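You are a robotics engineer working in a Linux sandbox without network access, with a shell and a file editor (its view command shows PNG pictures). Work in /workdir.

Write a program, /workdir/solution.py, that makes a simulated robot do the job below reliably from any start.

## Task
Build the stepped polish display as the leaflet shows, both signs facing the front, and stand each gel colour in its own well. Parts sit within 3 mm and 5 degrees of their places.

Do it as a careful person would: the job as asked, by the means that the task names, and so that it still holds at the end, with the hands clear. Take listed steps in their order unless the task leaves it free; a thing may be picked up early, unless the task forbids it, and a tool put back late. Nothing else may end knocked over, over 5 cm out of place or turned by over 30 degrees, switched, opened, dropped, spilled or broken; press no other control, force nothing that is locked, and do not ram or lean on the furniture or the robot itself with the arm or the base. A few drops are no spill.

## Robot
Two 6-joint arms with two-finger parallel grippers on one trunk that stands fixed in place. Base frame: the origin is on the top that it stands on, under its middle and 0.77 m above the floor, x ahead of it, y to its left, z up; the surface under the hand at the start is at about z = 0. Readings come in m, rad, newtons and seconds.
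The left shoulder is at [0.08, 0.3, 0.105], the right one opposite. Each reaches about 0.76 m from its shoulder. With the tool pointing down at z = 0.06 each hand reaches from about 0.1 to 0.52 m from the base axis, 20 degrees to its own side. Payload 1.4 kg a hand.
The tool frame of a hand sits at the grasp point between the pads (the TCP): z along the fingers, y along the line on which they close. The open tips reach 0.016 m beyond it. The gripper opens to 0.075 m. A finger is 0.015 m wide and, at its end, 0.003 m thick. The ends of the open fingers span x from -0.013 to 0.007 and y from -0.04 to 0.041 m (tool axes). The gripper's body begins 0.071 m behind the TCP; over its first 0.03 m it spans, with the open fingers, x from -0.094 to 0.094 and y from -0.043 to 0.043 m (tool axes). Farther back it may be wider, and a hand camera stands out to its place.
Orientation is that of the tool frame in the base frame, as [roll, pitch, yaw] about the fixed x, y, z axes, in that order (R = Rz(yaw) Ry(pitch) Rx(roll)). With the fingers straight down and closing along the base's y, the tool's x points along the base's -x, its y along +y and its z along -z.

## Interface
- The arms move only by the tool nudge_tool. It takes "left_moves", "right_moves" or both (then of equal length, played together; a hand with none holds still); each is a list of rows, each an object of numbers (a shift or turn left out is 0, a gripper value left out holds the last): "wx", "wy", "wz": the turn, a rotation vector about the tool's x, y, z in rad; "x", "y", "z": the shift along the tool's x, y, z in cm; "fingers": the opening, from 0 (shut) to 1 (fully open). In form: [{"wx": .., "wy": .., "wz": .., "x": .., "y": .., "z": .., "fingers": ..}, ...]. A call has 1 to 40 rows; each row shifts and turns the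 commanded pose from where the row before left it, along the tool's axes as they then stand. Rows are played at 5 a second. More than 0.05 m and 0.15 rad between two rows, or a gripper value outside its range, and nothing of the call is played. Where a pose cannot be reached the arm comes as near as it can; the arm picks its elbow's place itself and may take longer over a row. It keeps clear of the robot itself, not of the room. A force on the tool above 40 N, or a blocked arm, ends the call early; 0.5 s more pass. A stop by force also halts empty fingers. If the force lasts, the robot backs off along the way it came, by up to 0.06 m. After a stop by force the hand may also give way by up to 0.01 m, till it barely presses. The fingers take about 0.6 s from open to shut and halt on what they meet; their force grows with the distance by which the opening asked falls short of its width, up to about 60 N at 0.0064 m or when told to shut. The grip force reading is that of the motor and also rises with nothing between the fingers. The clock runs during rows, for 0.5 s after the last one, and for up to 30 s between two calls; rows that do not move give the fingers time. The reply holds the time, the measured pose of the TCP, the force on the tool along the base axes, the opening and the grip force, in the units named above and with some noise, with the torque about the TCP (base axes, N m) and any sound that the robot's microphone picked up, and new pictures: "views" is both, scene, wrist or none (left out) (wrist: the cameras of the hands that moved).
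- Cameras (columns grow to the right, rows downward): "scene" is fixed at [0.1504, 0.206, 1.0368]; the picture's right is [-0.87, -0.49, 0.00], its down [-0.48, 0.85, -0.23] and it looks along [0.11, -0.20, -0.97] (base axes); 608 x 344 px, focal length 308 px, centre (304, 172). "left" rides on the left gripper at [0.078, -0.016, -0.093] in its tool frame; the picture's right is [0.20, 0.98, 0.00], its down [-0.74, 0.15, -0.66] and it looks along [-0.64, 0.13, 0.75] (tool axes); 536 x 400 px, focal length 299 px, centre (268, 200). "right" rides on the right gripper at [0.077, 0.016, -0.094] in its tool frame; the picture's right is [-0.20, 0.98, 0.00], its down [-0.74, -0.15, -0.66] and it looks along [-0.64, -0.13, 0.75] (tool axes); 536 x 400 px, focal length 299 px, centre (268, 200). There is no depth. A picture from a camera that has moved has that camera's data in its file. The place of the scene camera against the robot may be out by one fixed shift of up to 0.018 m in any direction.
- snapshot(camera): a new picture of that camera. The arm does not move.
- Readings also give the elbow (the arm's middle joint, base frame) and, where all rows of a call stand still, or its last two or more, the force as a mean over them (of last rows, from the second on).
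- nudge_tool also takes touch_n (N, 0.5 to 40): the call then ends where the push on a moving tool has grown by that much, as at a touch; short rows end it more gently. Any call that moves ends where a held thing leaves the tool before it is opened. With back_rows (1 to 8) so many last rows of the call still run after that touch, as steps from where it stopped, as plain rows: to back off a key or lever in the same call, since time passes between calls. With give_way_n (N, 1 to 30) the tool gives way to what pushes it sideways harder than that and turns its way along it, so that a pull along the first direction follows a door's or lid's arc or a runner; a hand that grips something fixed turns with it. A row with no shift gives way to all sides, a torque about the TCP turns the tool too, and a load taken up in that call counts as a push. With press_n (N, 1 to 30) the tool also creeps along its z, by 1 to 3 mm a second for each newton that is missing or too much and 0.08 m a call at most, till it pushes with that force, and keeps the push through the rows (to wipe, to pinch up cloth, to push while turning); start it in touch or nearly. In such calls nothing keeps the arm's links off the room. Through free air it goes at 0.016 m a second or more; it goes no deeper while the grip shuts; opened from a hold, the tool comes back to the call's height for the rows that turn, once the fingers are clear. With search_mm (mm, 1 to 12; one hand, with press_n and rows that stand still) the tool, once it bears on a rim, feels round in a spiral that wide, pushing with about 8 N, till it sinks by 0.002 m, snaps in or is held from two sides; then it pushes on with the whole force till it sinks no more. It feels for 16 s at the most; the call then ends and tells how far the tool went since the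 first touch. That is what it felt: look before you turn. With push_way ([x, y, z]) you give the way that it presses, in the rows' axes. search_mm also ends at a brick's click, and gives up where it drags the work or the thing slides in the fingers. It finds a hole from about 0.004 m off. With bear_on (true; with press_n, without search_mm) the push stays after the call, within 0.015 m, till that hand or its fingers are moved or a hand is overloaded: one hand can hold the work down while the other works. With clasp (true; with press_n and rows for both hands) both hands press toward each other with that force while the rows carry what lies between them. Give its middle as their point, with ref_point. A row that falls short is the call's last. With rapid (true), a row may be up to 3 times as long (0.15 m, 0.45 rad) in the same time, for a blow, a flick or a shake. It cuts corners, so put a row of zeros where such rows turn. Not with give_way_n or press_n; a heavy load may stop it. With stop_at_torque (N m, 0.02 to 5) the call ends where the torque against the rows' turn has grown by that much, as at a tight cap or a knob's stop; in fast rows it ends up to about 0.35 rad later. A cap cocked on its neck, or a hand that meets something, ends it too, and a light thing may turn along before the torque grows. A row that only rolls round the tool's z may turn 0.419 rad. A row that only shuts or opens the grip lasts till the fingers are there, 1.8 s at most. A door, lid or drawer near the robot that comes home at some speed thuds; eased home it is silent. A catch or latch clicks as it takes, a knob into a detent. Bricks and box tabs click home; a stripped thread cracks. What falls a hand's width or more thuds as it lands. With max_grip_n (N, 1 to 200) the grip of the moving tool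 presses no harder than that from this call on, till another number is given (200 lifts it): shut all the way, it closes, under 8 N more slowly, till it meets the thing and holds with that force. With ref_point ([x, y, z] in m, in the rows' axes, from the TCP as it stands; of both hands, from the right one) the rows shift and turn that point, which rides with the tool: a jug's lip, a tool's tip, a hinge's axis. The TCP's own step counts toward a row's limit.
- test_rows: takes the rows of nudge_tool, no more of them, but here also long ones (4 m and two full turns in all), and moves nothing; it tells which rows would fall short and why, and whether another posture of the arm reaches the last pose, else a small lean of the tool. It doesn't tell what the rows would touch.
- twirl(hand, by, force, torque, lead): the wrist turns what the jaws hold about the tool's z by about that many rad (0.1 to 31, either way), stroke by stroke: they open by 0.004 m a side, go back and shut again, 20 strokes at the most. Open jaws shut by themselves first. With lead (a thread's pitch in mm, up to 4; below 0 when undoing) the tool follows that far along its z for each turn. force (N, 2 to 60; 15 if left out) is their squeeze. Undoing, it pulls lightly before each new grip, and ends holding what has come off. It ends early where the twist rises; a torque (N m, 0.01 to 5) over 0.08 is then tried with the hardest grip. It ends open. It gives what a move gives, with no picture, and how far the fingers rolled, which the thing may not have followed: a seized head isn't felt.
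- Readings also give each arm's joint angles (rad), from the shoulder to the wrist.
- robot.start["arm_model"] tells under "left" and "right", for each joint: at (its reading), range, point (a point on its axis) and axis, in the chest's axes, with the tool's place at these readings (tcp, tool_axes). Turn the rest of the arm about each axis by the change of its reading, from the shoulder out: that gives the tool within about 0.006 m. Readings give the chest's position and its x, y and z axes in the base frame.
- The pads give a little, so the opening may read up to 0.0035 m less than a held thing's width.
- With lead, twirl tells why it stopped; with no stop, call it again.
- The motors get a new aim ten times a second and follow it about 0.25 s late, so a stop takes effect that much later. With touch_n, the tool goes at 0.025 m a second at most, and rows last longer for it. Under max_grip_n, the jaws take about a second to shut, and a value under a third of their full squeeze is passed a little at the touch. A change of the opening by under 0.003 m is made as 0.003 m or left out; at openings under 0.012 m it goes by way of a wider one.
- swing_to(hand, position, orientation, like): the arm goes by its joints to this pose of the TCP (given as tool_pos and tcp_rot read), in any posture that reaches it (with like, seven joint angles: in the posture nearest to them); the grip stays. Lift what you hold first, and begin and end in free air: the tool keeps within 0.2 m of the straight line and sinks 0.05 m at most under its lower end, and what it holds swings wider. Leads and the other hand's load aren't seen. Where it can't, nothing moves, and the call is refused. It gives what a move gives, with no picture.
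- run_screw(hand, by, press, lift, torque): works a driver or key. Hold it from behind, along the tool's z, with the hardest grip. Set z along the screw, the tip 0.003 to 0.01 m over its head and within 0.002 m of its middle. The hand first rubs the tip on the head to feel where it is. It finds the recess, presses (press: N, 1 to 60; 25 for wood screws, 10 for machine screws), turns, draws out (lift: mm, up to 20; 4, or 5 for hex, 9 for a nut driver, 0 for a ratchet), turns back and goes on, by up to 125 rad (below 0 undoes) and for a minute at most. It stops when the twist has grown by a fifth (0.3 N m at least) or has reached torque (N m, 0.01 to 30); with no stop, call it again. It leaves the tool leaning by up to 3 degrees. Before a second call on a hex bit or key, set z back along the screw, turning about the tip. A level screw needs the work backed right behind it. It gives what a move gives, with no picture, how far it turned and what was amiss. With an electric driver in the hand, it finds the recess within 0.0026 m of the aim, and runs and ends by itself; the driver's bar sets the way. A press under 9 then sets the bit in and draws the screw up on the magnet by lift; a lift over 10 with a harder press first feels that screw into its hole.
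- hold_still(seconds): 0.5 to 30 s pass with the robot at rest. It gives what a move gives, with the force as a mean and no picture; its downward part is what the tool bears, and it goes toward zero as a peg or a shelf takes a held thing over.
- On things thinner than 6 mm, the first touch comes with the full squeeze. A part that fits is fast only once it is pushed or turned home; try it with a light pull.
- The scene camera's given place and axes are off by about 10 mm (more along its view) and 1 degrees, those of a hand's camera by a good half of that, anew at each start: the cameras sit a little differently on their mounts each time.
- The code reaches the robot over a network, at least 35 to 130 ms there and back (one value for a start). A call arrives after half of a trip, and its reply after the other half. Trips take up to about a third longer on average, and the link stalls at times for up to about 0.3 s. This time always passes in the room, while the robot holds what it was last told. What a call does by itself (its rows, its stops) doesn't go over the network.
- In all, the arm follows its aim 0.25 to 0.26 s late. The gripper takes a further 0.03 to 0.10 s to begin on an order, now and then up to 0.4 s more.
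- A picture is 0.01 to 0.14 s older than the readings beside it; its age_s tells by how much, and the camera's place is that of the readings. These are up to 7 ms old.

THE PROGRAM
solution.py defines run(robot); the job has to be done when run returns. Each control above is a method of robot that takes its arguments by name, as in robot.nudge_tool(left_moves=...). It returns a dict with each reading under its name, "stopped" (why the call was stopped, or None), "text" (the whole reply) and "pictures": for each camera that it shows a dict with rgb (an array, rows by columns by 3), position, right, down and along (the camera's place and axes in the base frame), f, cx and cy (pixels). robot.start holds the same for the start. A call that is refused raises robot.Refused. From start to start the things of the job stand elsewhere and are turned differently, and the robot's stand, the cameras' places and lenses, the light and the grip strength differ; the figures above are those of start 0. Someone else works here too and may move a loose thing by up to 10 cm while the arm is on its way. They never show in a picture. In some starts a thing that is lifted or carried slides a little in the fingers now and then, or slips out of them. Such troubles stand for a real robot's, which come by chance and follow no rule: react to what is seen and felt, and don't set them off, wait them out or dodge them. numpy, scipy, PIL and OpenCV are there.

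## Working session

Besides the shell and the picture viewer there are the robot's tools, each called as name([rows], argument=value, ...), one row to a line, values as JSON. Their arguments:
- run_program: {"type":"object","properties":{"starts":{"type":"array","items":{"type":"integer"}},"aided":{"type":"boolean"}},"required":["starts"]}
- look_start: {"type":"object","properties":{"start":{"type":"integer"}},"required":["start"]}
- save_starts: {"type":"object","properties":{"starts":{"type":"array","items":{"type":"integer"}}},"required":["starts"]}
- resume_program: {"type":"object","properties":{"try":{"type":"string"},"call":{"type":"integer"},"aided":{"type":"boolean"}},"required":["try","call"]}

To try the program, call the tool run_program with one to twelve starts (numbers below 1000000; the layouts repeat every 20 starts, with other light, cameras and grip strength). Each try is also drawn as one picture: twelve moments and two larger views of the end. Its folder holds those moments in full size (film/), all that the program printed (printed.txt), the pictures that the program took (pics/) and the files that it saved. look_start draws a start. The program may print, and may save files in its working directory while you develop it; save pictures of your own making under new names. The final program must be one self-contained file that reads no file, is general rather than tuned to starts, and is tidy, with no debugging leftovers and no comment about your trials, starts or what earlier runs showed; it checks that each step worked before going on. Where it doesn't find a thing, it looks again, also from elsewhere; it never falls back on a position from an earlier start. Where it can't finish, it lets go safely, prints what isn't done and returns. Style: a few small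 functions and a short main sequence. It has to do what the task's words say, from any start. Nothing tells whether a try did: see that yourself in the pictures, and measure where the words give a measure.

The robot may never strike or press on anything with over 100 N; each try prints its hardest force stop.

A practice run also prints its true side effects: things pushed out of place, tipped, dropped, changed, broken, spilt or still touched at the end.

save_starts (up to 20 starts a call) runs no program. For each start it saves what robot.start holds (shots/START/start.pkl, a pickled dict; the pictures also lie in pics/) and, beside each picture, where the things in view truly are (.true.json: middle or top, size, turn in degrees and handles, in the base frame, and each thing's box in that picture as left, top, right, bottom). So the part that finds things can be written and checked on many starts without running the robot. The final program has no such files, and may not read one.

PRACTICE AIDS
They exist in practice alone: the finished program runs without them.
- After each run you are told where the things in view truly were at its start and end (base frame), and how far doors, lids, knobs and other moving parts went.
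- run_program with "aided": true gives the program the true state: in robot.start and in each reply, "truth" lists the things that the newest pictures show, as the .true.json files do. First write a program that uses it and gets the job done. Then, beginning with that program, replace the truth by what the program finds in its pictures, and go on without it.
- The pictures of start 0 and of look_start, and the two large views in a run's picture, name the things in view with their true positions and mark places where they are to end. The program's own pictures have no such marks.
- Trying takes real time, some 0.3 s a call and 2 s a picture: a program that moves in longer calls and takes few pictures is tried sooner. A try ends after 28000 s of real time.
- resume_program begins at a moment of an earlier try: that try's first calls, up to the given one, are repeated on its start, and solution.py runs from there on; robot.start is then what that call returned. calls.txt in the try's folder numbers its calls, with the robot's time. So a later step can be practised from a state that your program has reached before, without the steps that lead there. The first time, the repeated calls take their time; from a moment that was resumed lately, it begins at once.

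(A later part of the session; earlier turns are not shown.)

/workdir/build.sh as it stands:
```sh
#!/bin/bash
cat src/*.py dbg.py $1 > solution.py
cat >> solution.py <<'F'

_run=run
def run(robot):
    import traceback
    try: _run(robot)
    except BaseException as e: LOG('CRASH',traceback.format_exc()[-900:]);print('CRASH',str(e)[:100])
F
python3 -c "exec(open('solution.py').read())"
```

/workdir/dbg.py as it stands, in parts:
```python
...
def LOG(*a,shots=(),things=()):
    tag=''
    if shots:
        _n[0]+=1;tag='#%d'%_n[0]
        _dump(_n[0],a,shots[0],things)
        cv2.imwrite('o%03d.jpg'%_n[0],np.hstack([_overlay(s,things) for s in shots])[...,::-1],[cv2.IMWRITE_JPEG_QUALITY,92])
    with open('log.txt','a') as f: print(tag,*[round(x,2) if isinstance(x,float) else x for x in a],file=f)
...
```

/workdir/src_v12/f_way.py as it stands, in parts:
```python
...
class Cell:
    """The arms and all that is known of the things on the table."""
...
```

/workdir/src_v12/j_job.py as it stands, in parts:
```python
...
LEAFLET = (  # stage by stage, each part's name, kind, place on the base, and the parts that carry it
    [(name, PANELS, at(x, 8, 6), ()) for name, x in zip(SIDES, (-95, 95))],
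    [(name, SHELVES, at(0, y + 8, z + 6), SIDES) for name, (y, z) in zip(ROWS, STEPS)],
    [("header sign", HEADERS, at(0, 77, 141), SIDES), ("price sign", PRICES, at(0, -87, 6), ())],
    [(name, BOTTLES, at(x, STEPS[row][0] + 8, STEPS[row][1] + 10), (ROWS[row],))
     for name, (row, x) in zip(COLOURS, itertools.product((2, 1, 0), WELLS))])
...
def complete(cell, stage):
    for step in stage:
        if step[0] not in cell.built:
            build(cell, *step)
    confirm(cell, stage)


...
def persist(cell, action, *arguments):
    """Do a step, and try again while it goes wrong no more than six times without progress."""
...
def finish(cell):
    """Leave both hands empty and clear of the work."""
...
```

View /workdir/v/m.png

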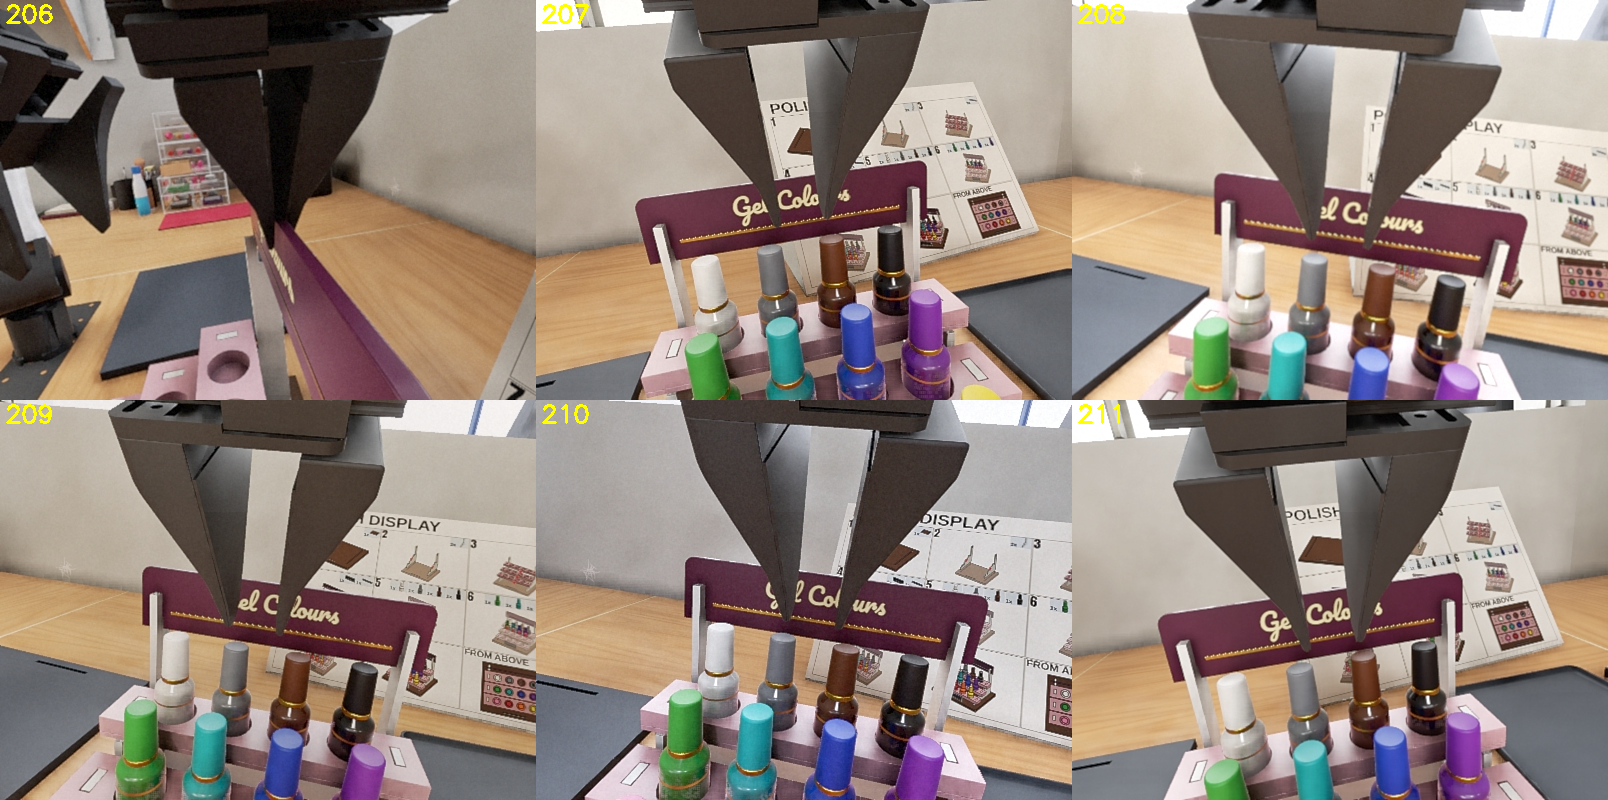

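View /workdir/runs/062_start206/film.png

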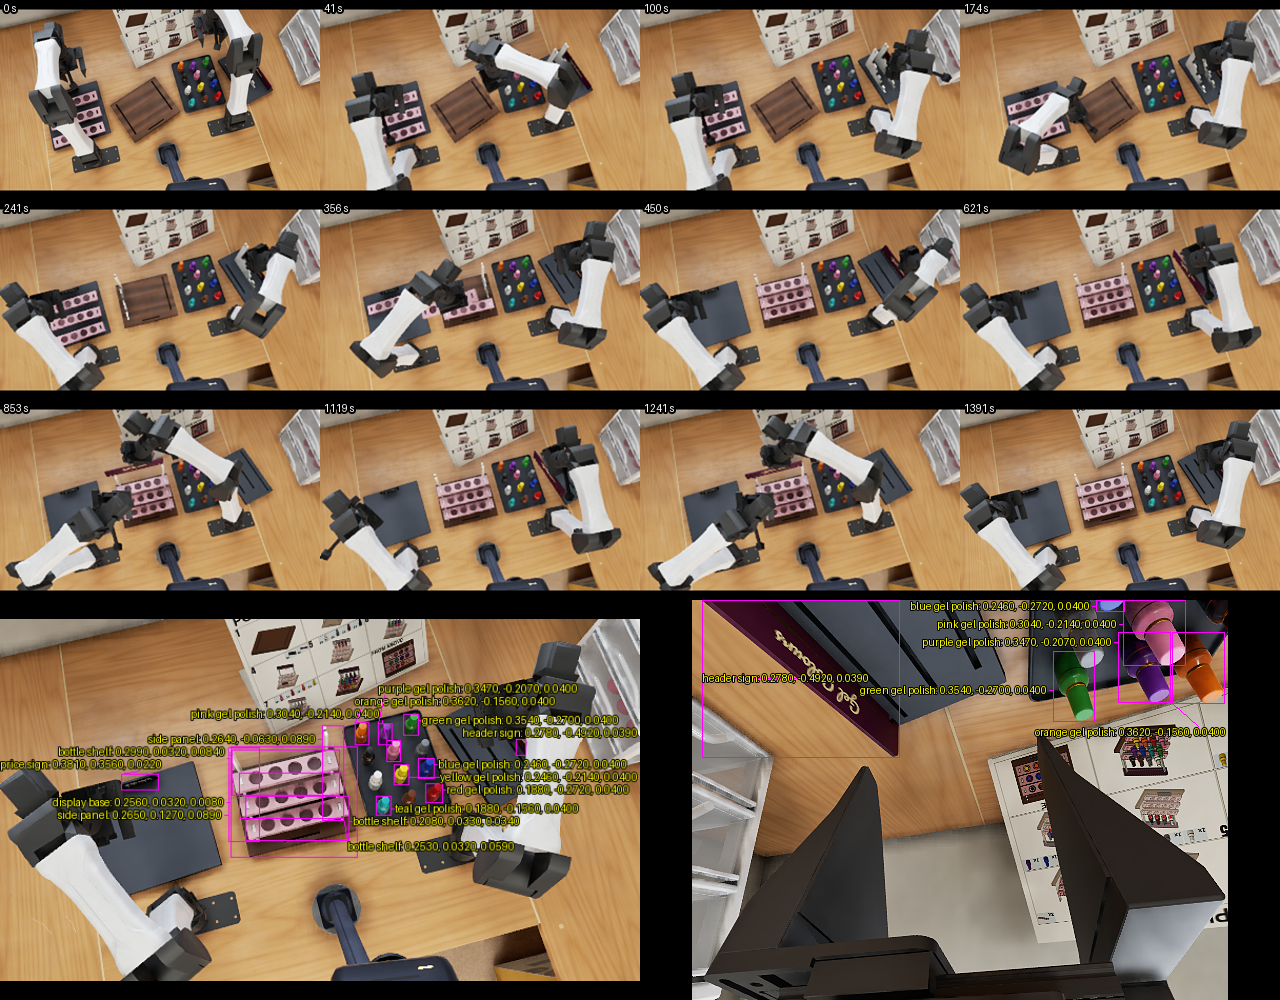

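```bash
cd /workdir && cat > seq.py <<'E'
import sys,glob,cv2,numpy as np
d=sys.argv[1];a,b,st=map(int,sys.argv[2:5]);sc=float(sys.argv[5]) if len(sys.argv)>5 else .5
fs=[f for f in sorted(glob.glob(f'/workdir/runs/{d}/pics/*.png'),key=lambda f:int(f.split('/')[-1].split('_')[0])) if a<=int(f.split('/')[-1].split('_')[0])<=b][::st]
ims=[]
for f in fs:
    im=cv2.resize(cv2.rotate(cv2.imread(f),cv2.ROTATE_180),(int(536*sc),int(400*sc)),interpolation=cv2.INTER_AREA);im=(255*(im/255)**.75).astype(np.uint8)
    cv2.putText(im,f.split('/')[-1][:-4],(3,14),0,.5,(0,255,255),1);ims.append(im)
c=int(3/sc)
while len(ims)%c: ims.append(0*ims[0])
cv2.imwrite('/workdir/v/m.png',np.vstack([np.hstack(ims[i:i+c]) for i in range(0,len(ims),c)]));print(len(fs))
E
awk '$2>440 && $2<620' runs/062_start206/calls.txt | awk '{printf "%s:%s:%s ",$1,int($2),substr($4,1,2)}'; echo; ls runs/062_start206/pics/*.png | sed 's/.*\///;s/.png//' | sort -n | awk -F_ '$1>300 && $1<560{printf "%s ",$0}'
```

```text
299:440:nu 300:440:sn 301:440:sn 302:442:nu 303:442:sn 304:442:sn 305:443:nu 306:444:nu 307:445:nu 308:447:nu 309:448:nu 310:449:nu 311:449:sn 312:449:sn 313:449:sn 314:450:te 315:457:nu 316:457:sn 317:457:sn 318:460:nu 319:460:sn 320:460:sn 321:462:nu 322:463:nu 323:463:sn 324:463:sn 325:463:sn 326:463:sn 327:464:nu 328:465:nu 329:467:nu 330:467:sn 331:467:sn 332:467:sn 333:469:nu 334:471:nu 335:471:sn 336:471:sn 337:471:sn 338:474:nu 339:475:nu 340:475:sn 341:475:sn 342:476:sn 343:478:nu 344:480:nu 345:480:sn 346:480:sn 347:480:sn 348:482:nu 349:484:nu 350:484:sn 351:484:sn 352:485:sn 353:487:nu 354:489:nu 355:489:sn 356:489:sn 357:489:sn 358:491:nu 359:493:nu 360:493:sn 361:493:sn 362:493:sn 363:496:nu 364:497:nu 365:497:sn 366:498:sn 367:498:sn 368:500:nu 369:501:nu 370:502:nu 371:502:sn 372:502:sn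 373:503:sn 374:503:sn 375:504:nu 376:505:nu 377:505:sn 378:505:sn 379:505:sn 380:507:nu 381:508:nu 382:509:nu 383:509:sn 384:510:sn 385:510:sn 386:512:nu 387:514:nu 388:514:sn 389:514:sn 390:514:sn 391:514:sn 392:517:nu 393:518:nu 394:518:sn 395:518:sn 396:519:sn 397:521:nu 398:523:nu 399:523:sn 400:523:sn 401:523:sn 402:525:nu 403:527:nu 404:527:sn 405:527:sn 406:527:sn 407:530:nu 408:532:nu 409:532:sn 410:532:sn 411:532:sn 412:534:nu 413:536:nu 414:536:sn 415:536:sn 416:536:sn 417:539:nu 418:541:nu 419:541:sn 420:541:sn 421:541:sn 422:543:nu 423:544:nu 424:546:nu 425:546:sn 426:546:sn 427:546:sn 428:548:nu 429:548:nu 430:549:sn 431:549:sn 432:549:sn 433:550:nu 434:551:nu 435:552:nu 436:553:sn 437:553:sn 438:553:sn 439:555:nu 440:557:nu 441:557:sn 442:557:sn 443:557:sn 444:560:nu 445:561:nu 446:561:sn 447:562:sn 448:562:sn 449:564:nu 450:566:nu 451:567:nu 452:569:nu 453:571:nu 454:572:nu 455:573:nu 456:575:nu 457:578:nu 458:579:nu 459:583:nu 460:586:nu 461:586:sn 462:586:sn 463:596:nu 464:596:sn 465:596:sn 466:598:nu 467:598:sn 468:598:sn 469:602:nu 470:602:sn 471:602:sn 472:611:nu 473:611:sn 474:611:sn 475:613:nu 476:613:sn 477:613:sn 478:617:nu 479:617:sn 480:617:sn 
303_left 304_left 313_left 314_left 317_left 318_left 322_left 323_left 327_right 328_right 331_right 332_right 334_right 335_right 342_right 343_right 345_right 348_right 349_right 351_left 352_left 355_right 356_right 357_right 358_left 362_right 363_right 364_left 367_right 368_right 369_left 373_right 374_right 375_left 378_right 379_right 380_left 383_right 384_right 385_left 388_right 389_right 390_left 393_right 394_right 395_left 398_right 399_right 400_left 405_right 406_right 407_right 408_left 411_right 412_right 413_left 417_right 418_right 419_left 422_right 423_right 424_right 425_left 428_right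 429_right 430_left 433_right 434_right 435_left 439_right 440_right 441_left 444_right 445_right 446_left 449_right 450_right 451_left 454_right 455_right 456_left 460_right 461_right 462_left 465_right 466_right 467_left 471_right 472_right 473_left 477_right 478_right 479_left 482_right 483_right 484_left 498_left 499_left 501_left 502_left 504_left 505_left 507_left 508_left 510_left 511_left 513_left 514_left 516_left 517_left 522_right 523_right 524_right 526_left 527_left 530_right 531_right 532_left 536_right 537_right 538_left 541_right 542_right 543_left 549_right 550_right 551_left 554_right 555_right 556_left 
```

```bash
cd /workdir && python3 seq.py 062_start206 327 385 1 .5
```

```text
32
```

View /workdir/v/m.png

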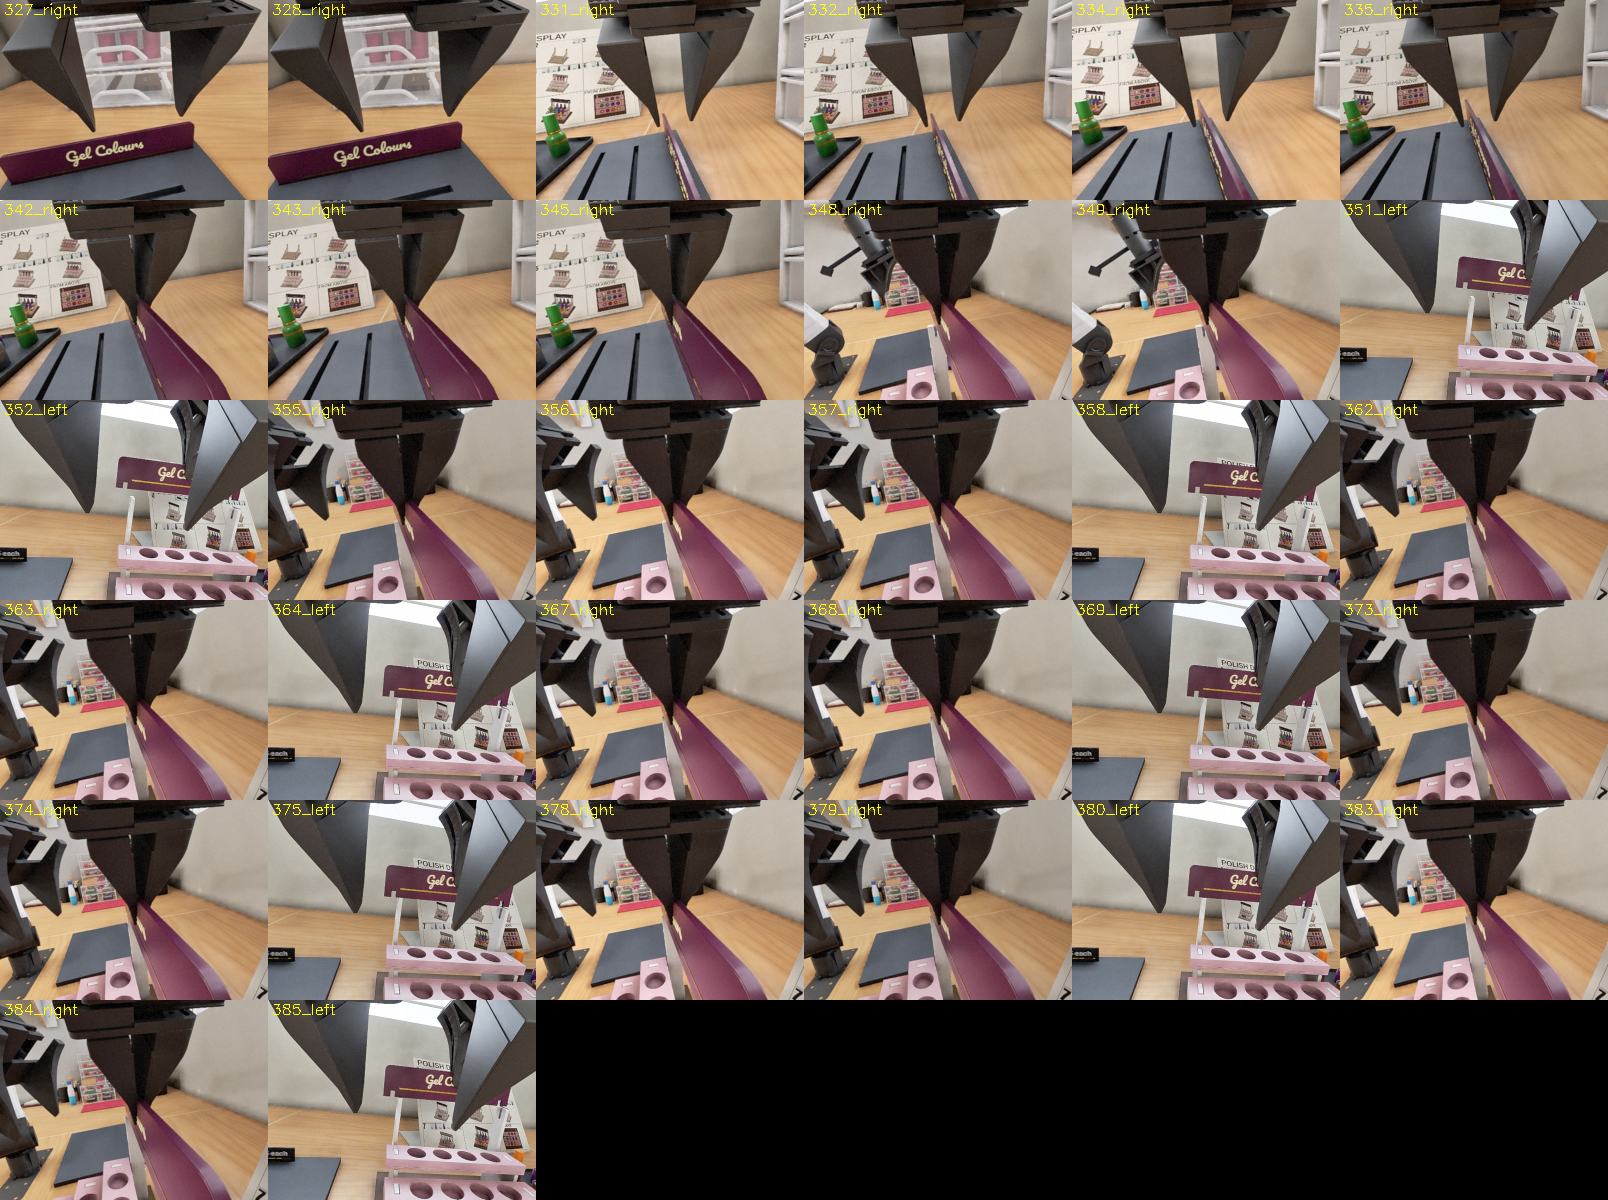

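```bash
cd /workdir && cat > cmp.py <<'E'
import sys,glob,cv2,numpy as np
ims=[]
def plum(f):
    im=cv2.imread(f).astype(float)[:150];b,g,r=im.transpose(2,0,1)
    return ((r>1.4*g+3)&(g<70)&(b>g)).mean()
for d in ['062_start206','062_start207','061_start201']:
    fs=[f for f in sorted(glob.glob(f'runs/{d}/pics/*right.png'),key=lambda f:int(f.split('/')[-1].split('_')[0])) if 280<int(f.split('/')[-1].split('_')[0])<560]
    fs=[f for f in fs if plum(f)>.03]
    print(d,[f.split('/')[-1][:3] for f in fs][:16])
    for f in (fs[3],fs[6],fs[10]):
        im=cv2.rotate(cv2.imread(f),cv2.ROTATE_180);im=(255*(im/255)**.7).astype(np.uint8);cv2.putText(im,d[-3:]+' '+f.split('/')[-1],(3,18),0,.6,(0,255,255),2);ims.append(im)
cv2.imwrite('v/m.png',np.vstack([np.hstack(ims[i:i+3]) for i in range(0,len(ims),3)]))
E
python3 cmp.py
```

```text
062_start206 ['327', '328', '334', '335', '342', '343', '345', '348', '349', '355', '356', '357', '362', '363', '367', '368']
062_start207 ['336', '337', '347', '348', '354', '355', '363', '364', '365', '368', '369', '375', '376', '384', '385', '398']
061_start201 ['282', '284', '286', '287', '295', '296', '445', '446', '456', '457', '463', '464', '471', '472', '473', '477']
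```

View /workdir/v/m.png

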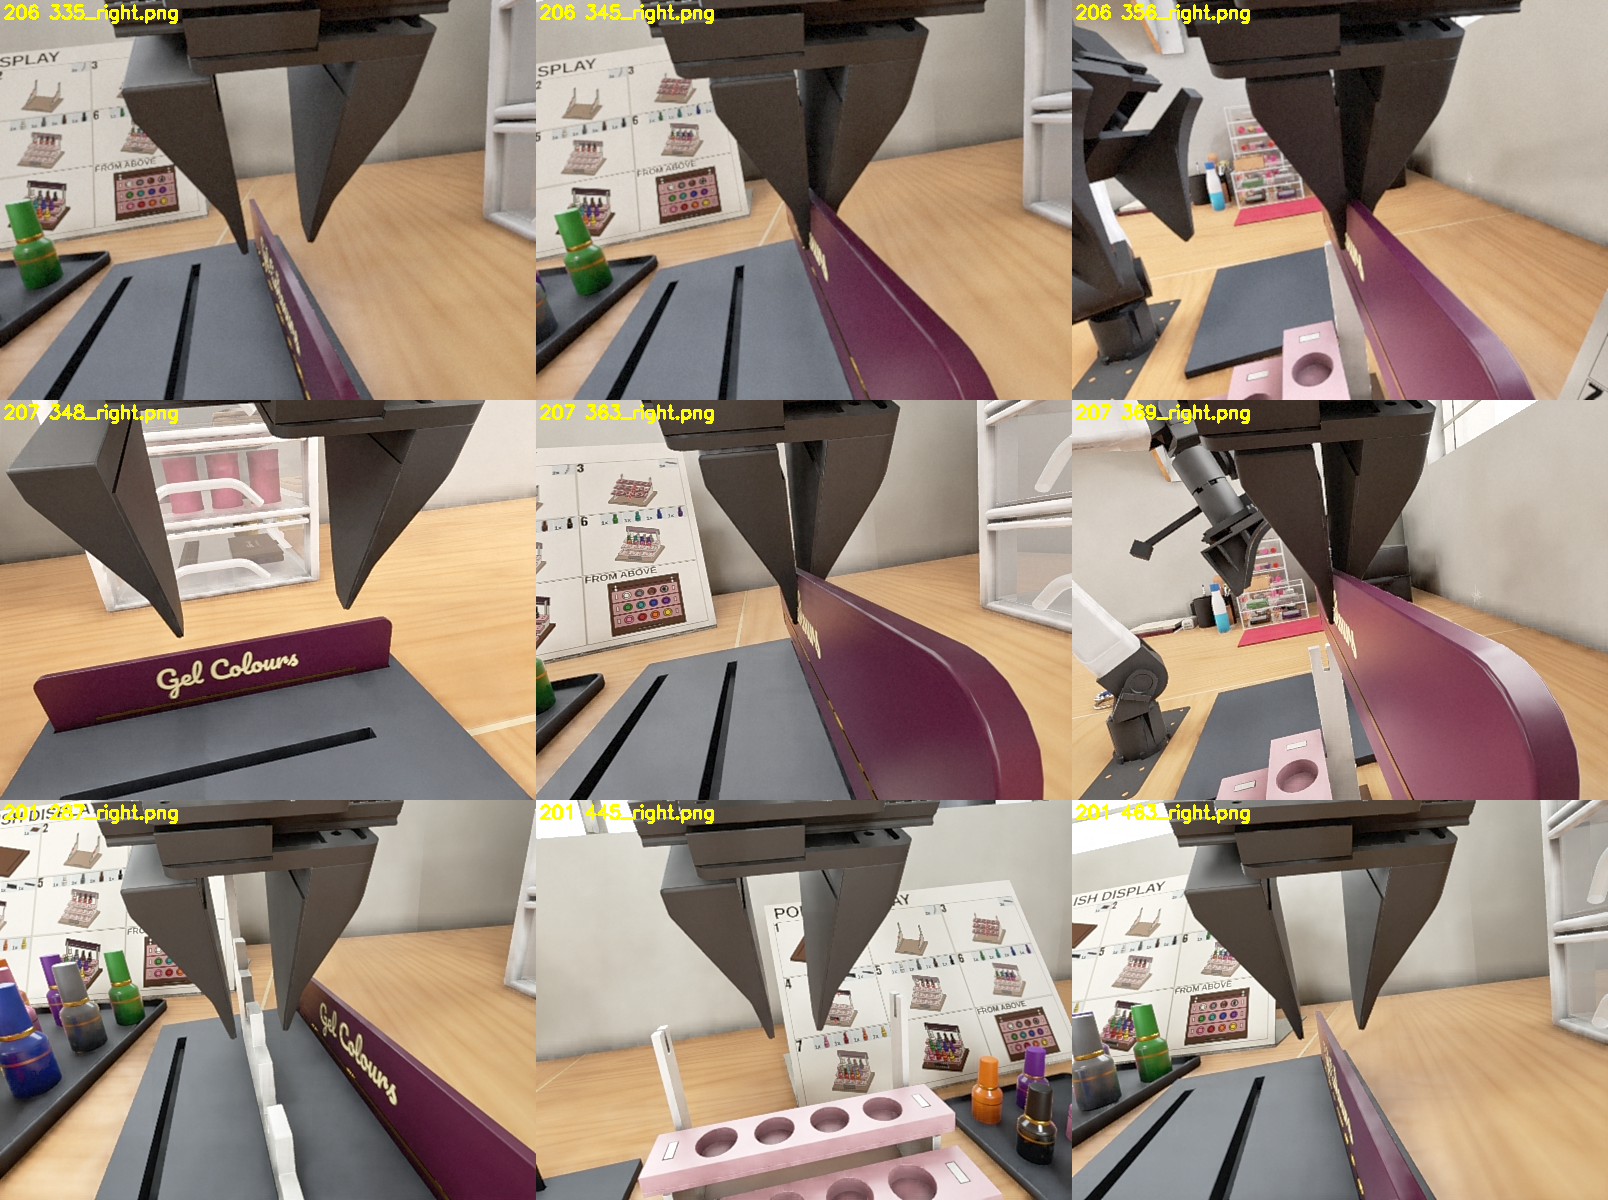

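```bash
cd /workdir && cat > ex27.py <<'E'

def run(robot):
    cell=Cell(robot)
    for f in (survey,take_stock,turn_base): persist(cell,f)
    for stage in LEAFLET[:2]: persist(cell,complete,stage)
    try: complete(cell,LEAFLET[2][:1]);LOG('RESULT ok')
    except Failed as e: LOG('RESULT no',e)
    finish(cell)
E
./build.sh ex27.py
```

```text
(no output)
```

run_program(starts=[206], aided=true)

```text
start 206: the program ran to its end; ended at 788 s after 610 calls; force stops 0; side effects: none; picture: runs/063_start206/film.png
truly, at the start (base frame, m): display base middle [0.219, 0.047, 0.008], turned -70.0 degrees; header sign middle [0.268, -0.481, 0.029], turned -166.0 degrees; price sign middle [0.381, 0.356, 0.022], turned -86.0 degrees; bottle shelf middle [0.176, 0.345, 0.02], turned -85.0 degrees; bottle shelf middle [0.249, 0.347, 0.02], turned -87.0 degrees; bottle shelf middle [0.322, 0.349, 0.02], turned -86.0 degrees; side panel middle [0.264, -0.43, 0.087], turned -76.0 degrees; side panel middle [0.252, -0.382, 0.087], turned -76.0 degrees; pink gel polish middle [0.304, -0.214, 0.04], turned -90.0 degrees; red gel polish middle [0.188, -0.272, 0.04], turned -90.0 degrees; orange gel polish middle [0.362, -0.156, 0.04], turned -90.0 degrees; yellow gel polish middle [0.246, -0.214, 0.04], turned -90.0 degrees; green gel polish middle [0.354, -0.27, 0.04], turned -86.0 degrees; teal gel polish middle [0.188, -0.156, 0.04], turned -90.0 degrees; blue gel polish middle [0.246, -0.272, 0.04], turned -90.0 degrees; purple gel polish middle [0.347, -0.207, 0.04], turned 171.0 degrees
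truly, at the end (base frame, m): display base middle [0.256, 0.032, 0.008], turned -90.0 degrees; header sign middle [0.332, 0.032, 0.166], turned -90.0 degrees; price sign middle [0.381, 0.356, 0.022], turned -86.0 degrees; bottle shelf middle [0.206, 0.033, 0.034], turned 90.0 degrees; bottle shelf middle [0.253, 0.032, 0.059], turned 90.0 degrees; bottle shelf middle [0.298, 0.032, 0.084], turned 90.0 degrees; side panel middle [0.263, -0.063, 0.089], turned -90.0 degrees; side panel middle [0.264, 0.127, 0.089], turned -90.0 degrees; pink gel polish middle [0.304, -0.214, 0.04], turned -90.0 degrees; red gel polish middle [0.188, -0.272, 0.04], turned -90.0 degrees; orange gel polish middle [0.362, -0.156, 0.04], turned -90.0 degrees; yellow gel polish middle [0.246, -0.214, 0.04], turned -90.0 degrees; green gel polish middle [0.354, -0.27, 0.04], turned -86.0 degrees; teal gel polish middle [0.188, -0.156, 0.04], turned -90.0 degrees; blue gel polish middle [0.246, -0.272, 0.04], turned -90.0 degrees; purple gel polish middle [0.347, -0.207, 0.04], turned 171.0 degrees
```

```bash
cd /workdir && cp final_v1.py solution.py; awk '/===== header/{c++} c>=1' runs/063_start206/log.txt | cut -c1-150 | head -120
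```

```text
 ===== header sign
 chose right -3.0 (243.6 -450.3 104.0 y103.5 t155.0)
#72 read (267.4 -483.0 3.9 y-166.6 t0.4) 0.92 266 1.04
 chose right 2.46 (267.5 -483.4 49.9 y-166.9 t145.0)
#73 reach (267.1 -481.9 3.9 y-166.1 t1.2) 0.93 122
#74 reach (267.1 -482.0 3.8 y-166.1 t1.6) 0.94 136
   over [ -8.56  -0.45 -11.88   0.02  -0.08   0.21]
   down [ 0.62  0.13 -0.81  0.16  0.02  0.15]
 take 3.2 [ 0.79 -0.04 -0.31  0.1  -0.01 -0.17]
#75 held 0.85 126 [-0.    0.01  3.28 -0.08 -0.34 -0.14]
#76 held 0.87 127 [-0.    0.04 -0.3  -0.04 -0.37 -0.13]
 chose right -2.89 (334.3 33.0 183.9 y-89.8 t144.3)
#77 held 0.86 127 [ 0.    0.13 -0.    0.13  0.19  0.23]
#78 align [0.2, 0.92, 0.0, 0.0, 0.95, 1.0, 0.89]
#79 watch [-1.7   1.6   0.12 -0.    0.08 -0.19] [1.0, 0.86, 0.91, 0.0, 0.96, 0.93, 1.0]
    is [-1.31  2.84 43.85 -0.65 -0.18  0.25]
#80 held 0.91 127 [-0.    0.06  0.16 -0.01  0.39  0.08]
#81 align [0.4, 0.96, 0.0, 0.05, 1.0, 1.0, 0.91]
#82 watch [-1.63  0.23  0.27 -0.   -0.25 -0.07] [1.0, 0.85, 0.92, 0.0, 0.97, 0.94, 0.98]
    is [ 1.02 -4.63 39.96 -0.16 -1.72  0.08]
     peck 1 30 [-0.73 -4.56 -1.88] [ 0.02 -4.  ] [1.9 0.6 1. ]
     peck -1 30 [-0.55 -4.96 -3.05] [-0.74 -4.  ] [0.5 1.  0.7]
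     peck 1 20 [-0.9  -0.69 -0.6 ] [0. 0.] [0.9 0.4 0. ]
#83 held 0.96 118 [-0.    0.04 -0.04 -0.02 -0.03 -0.01]
#84 align [0.65, 0.82, 0.0, 0.55, 0.98, 1.0, 0.95]
#85 watch [-1.12  0.41  0.17  0.    0.07  0.11] [1.0, 0.91, 0.87, 0.0, 0.97, 0.92, 0.99]
       seen [-0.17 -4.37  0.1 ]
     peck 1 20 [-0.95 -0.88 -0.59] [ 0.   -0.37] [-0.4  0.1 -0.8]
     peck 1 20 [ 0.33  0.95 -0.34] [-0.    0.77] [-0.4 -0.2 -0.1]
#86 held 0.92 118 [-0.    0.02  0.08 -0.03  0.15  0.01]
#87 align [0.6, 0.85, 0.0, 0.65, 0.98, 1.0, 0.92]
#88 watch [-1.48  0.09  0.42 -0.   -0.08 -0.17] [1.0, 0.87, 0.95, 0.0, 0.96, 0.93, 0.97]
       seen [-0.17 -0.62  0.26]
     peck 1 20 [-0.58  0.11 -0.44] [ 0.   -0.75] [0.8 1.8 0.4]
     peck 1 20 [ 0.11  0.1  -0.15] [-0.    0.19] [ 1.2  0.7 -0.3]
#89 held 0.96 118 [-0.    0.05 -0.01 -0.    0.06  0.  ]
#90 align [0.65, 0.87, 0.0, 0.65, 0.95, 1.0, 0.95]
#91 watch [-1.29 -0.12  0.48 -0.   -0.04 -0.08] [1.0, 0.91, 0.94, 0.0, 0.95, 0.93, 0.99]
       seen [ 0.36 -1.68  0.37]
     peck 1 20 [-0.4   1.08  0.1 ] [-0.    0.66] [0.9 1.2 1.4]
     peck 1 20 [ 0.11 -1.44 -0.3 ] [ 0.01 -1.29] [0.9 0.8 0.1]
#92 held 0.93 119 [-0.    0.04  0.01 -0.    0.01 -0.03]
#93 align [0.45, 0.84, 0.0, 0.7, 1.0, 1.0, 0.92]
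#94 watch [-1.01  0.21  0.34 -0.   -0.01 -0.09] [1.0, 0.92, 0.97, 0.0, 0.97, 0.94, 0.99]
       seen [ 0.34 -2.49  0.3 ]
     peck 1 20 [-0.74  1.3  -0.06] [-0.01  1.28] [ 1.3 -0.2  0.3]
     peck 1 20 [-0.37 -0.08 -0.39] [ 0.   -0.53] [0.6 1.2 0.3]
#95 held 0.93 119 [-0.    0.04 -0.05  0.02  0.02  0.01]
#96 align [0.65, 0.83, 0.0, 0.65, 0.98, 1.0, 0.93]
#97 watch [-1.43 -0.34  0.47 -0.    0.13 -0.02] [1.0, 0.93, 0.96, 0.0, 0.95, 0.93, 0.99]
       seen [ 0.38 -2.32  0.34]
     peck 1 20 [ 0.5  -0.91 -0.38] [ 0.   -0.62] [1.2 0.9 0.3]
     peck 1 20 [ 0.59  0.19 -0.31] [-0.01  1.56] [1.2 1.5 0. ]
#98 held 0.96 118 [-0.    0.03  0.13  0.    0.16 -0.02]
#99 align [0.65, 0.84, 0.0, 0.6, 1.0, 1.0, 0.92]
#100 watch [-1.96 -0.03  0.48  0.    0.08  0.05] [1.0, 0.89, 0.9, 0.0, 0.97, 0.93, 0.99]
       seen [ 0.33 -2.19  0.36]
     peck 1 20 [-1.56  0.76 -0.89] [ 0.01 -1.73] [0.1 0.4 0.8]
     peck 1 20 [ 1.03 -0.24 -0.23] [-0.01  0.95] [0.4 0.2 0.4]
#101 held 0.93 118 [-0.    0.04 -0.04  0.02  0.01 -0.02]
#102 align [0.75, 0.87, 0.0, 0.65, 1.0, 1.0, 0.93]
#103 watch [-1.57  0.08  0.68 -0.    0.1  -0.02] [1.0, 0.97, 0.98, 0.0, 0.97, 0.93, 0.98]
       seen [ 0.37 -2.25  0.21]
     peck 1 20 [ 0.65  0.01 -0.94] [-0.    0.42] [ 0.1  0.5 -0.6]
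     peck 1 20 [ 0.37 -1.18 -0.5 ] [ 0.01 -1.67] [1.  1.1 0.1]
#104 held 0.97 118 [ 0.    0.02  0.12 -0.    0.13 -0.02]
#105 align [0.75, 0.81, 0.0, 0.7, 1.0, 1.0, 0.95]
#106 watch [-0.81  1.03  0.58 -0.    0.07 -0.11] [1.0, 0.92, 0.97, 0.0, 0.97, 0.92, 0.99]
       seen [ 0.28 -2.19  0.12]
     peck 1 20 [ 0.42  2.52 -0.59] [-0.01  2.1 ] [0.7 1.3 0.3]
#107 held 0.91 126 [-0.    0.02 -0.03  0.01  0.04  0.03]
#108 align [0.2, 0.95, 0.0, 0.0, 0.85, 1.0, 0.92]
#109 watch [-1.58 -0.23  0.7  -0.    0.05  0.05] [1.0, 0.89, 0.86, 0.0, 0.97, 0.92, 0.98]
    is [ 3.85 -3.07 51.82  0.63  0.13  0.04]
#110 held 0.87 126 [ 0.    0.03  0.04 -0.    0.1   0.02]
#111 align [0.35, 0.95, 0.0, 0.0, 0.95, 1.0, 0.88]
#112 watch [-1.48 -0.45  0.5  -0.    0.02 -0.18] [1.0, 0.89, 0.85, 0.0, 0.97, 0.92, 0.98]
    is [ 2.64 -3.97 43.06  0.26 -1.05 -0.1 ]
     peck 1 30 [-0.66 -4.41 -5.89] [ 0. -4.] [ 0.7  0.5 -0.3]
     peck -1 30 [-1.56 -5.02 -3.4 ] [-0.66 -4.  ] [1.3 1.3 0.9]
     peck 1 20 [-2.79  0.62 -0.05] [0. 0.] [1.5 1.6 1.5]
#113 held 0.93 117 [-0.    0.02  0.04 -0.01  0.03 -0.02]
#114 align [0.55, 0.86, 0.0, 0.55, 0.95, 1.0, 0.96]
#115 watch [-1.79 -0.62  0.79  0.    0.1   0.11] [1.0, 0.82, 0.94, 0.0, 0.98, 0.92, 0.98]
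       seen [-0.15 -2.73  0.31]
     peck 1 20 [-1.24 -0.97 -0.42] [ 0.   -0.53] [0.7 0.1 0.8]
     peck 1 20 [-0.54  0.38 -0.27] [-0.   1.1] [0.4 1.1 1.7]
#116 held 0.97 118 [-0.    0.03  0.03  0.01  0.13  0.03]
#117 align [0.55, 0.89, 0.0, 0.55, 1.0, 1.0, 0.96]
#118 watch [-2.01 -0.75  0.85  0.    0.09  0.03] [1.0, 0.8, 0.9, 0.0, 0.99, 0.92, 0.97]
       seen [-0.23 -2.32  0.32]
     peck 1 20 [-1.71 -1.93 -0.1 ] [ 0.   -1.07] [ 0.9  0.5 -0.1]
     peck 1 20 [-0.75 -0.37 -0.31] [-0.    0.27] [0.4 1.2 0.5]
#119 held 0.97 118 [-0.    0.02  0.1   0.    0.14  0.01]
#120 align [0.55, 0.87, 0.0, 0.55, 1.0, 1.0, 0.96]
#121 watch [-2.11 -0.76  0.78  0.    0.02  0.08] [1.0, 0.83, 0.91, 0.0, 0.97, 0.93, 0.99]
       seen [-0.19 -2.08  0.29]
     peck 1 20 [-0.28 -0.09 -0.12] [-0.    0.94] [0.6 0.5 1.7]
     peck 1 20 [ 0.37 -0.99 -0.33] [ 0.   -1.84] [1.1 0.3 0.7]
#122 held 0.94 118 [-0.    0.03 -0.03  0.01  0.04  0.  ]
#123 align [0.6, 0.81, 0.0, 0.55, 0.95, 1.0, 0.94]
#124 watch [-1.23 -0.05  1.01 -0.    0.09 -0.05] [1.0, 0.88, 0.9, 0.0, 0.99, 0.92, 0.97]
       seen [-0.16 -1.37  0.3 ]
     peck 1 20 [-1.81  2.55 -0.49] [-0.    1.83] [0.7 0.6 1.9]
     peck 1 20 [ 0.59 -0.06  0.  ] [ 0.   -0.76] [0.6 1.7 2.3]
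#125 held 0.97 119 [ 0.    0.02  0.1  -0.01  0.17  0.01]
#126 align [0.6, 0.84, 0.0, 0.55, 1.0, 1.0, 0.96]
#127 watch [-1.8  -0.75  0.71  0.   -0.04  0.17] [1.0, 0.87, 0.87, 0.0, 0.97, 0.92, 0.99]
       seen [-0.04 -2.57  0.23]
     peck 1 20 [ 0.04 -0.67 -0.1 ] [ 0.   -0.89] [1.5 2.4 2. ]
     peck 1 20 [-0.45  1.59 -0.35] [-0.    2.23] [0.3 0.5 0.3]
#128 held 0.94 119 [-0.    0.02 -0.01  0.01  0.01 -0.01]
#129 align [0.6, 0.79, 0.0, 0.55, 0.93, 1.0, 0.94]
#130 watch [-1.99 -1.1   0.8   0.    0.06  0.17] [1.0, 0.88, 0.87, 0.0, 0.98, 0.92, 0.99]
       seen [-0.13 -1.17  0.32]
     peck 1 20 [ 0.18 -3.01  0.02] [ 0.   -2.47] [2.1 1.8 1.2]
     peck 1 20 [ 0.05  0.8  -0.12] [-0.    1.36] [0.5 1.3 0.4]
#131 held 0.93 119 [-0.    0.03 -0.    0.02  0.03 -0.02]
#132 align [0.6, 0.81, 0.0, 0.6, 0.93, 1.0, 0.93]
#133 watch [-1.56 -0.46  0.79  0.    0.09  0.1 ] [1.0, 0.84, 0.9, 0.0, 0.98, 0.93, 0.99]
```

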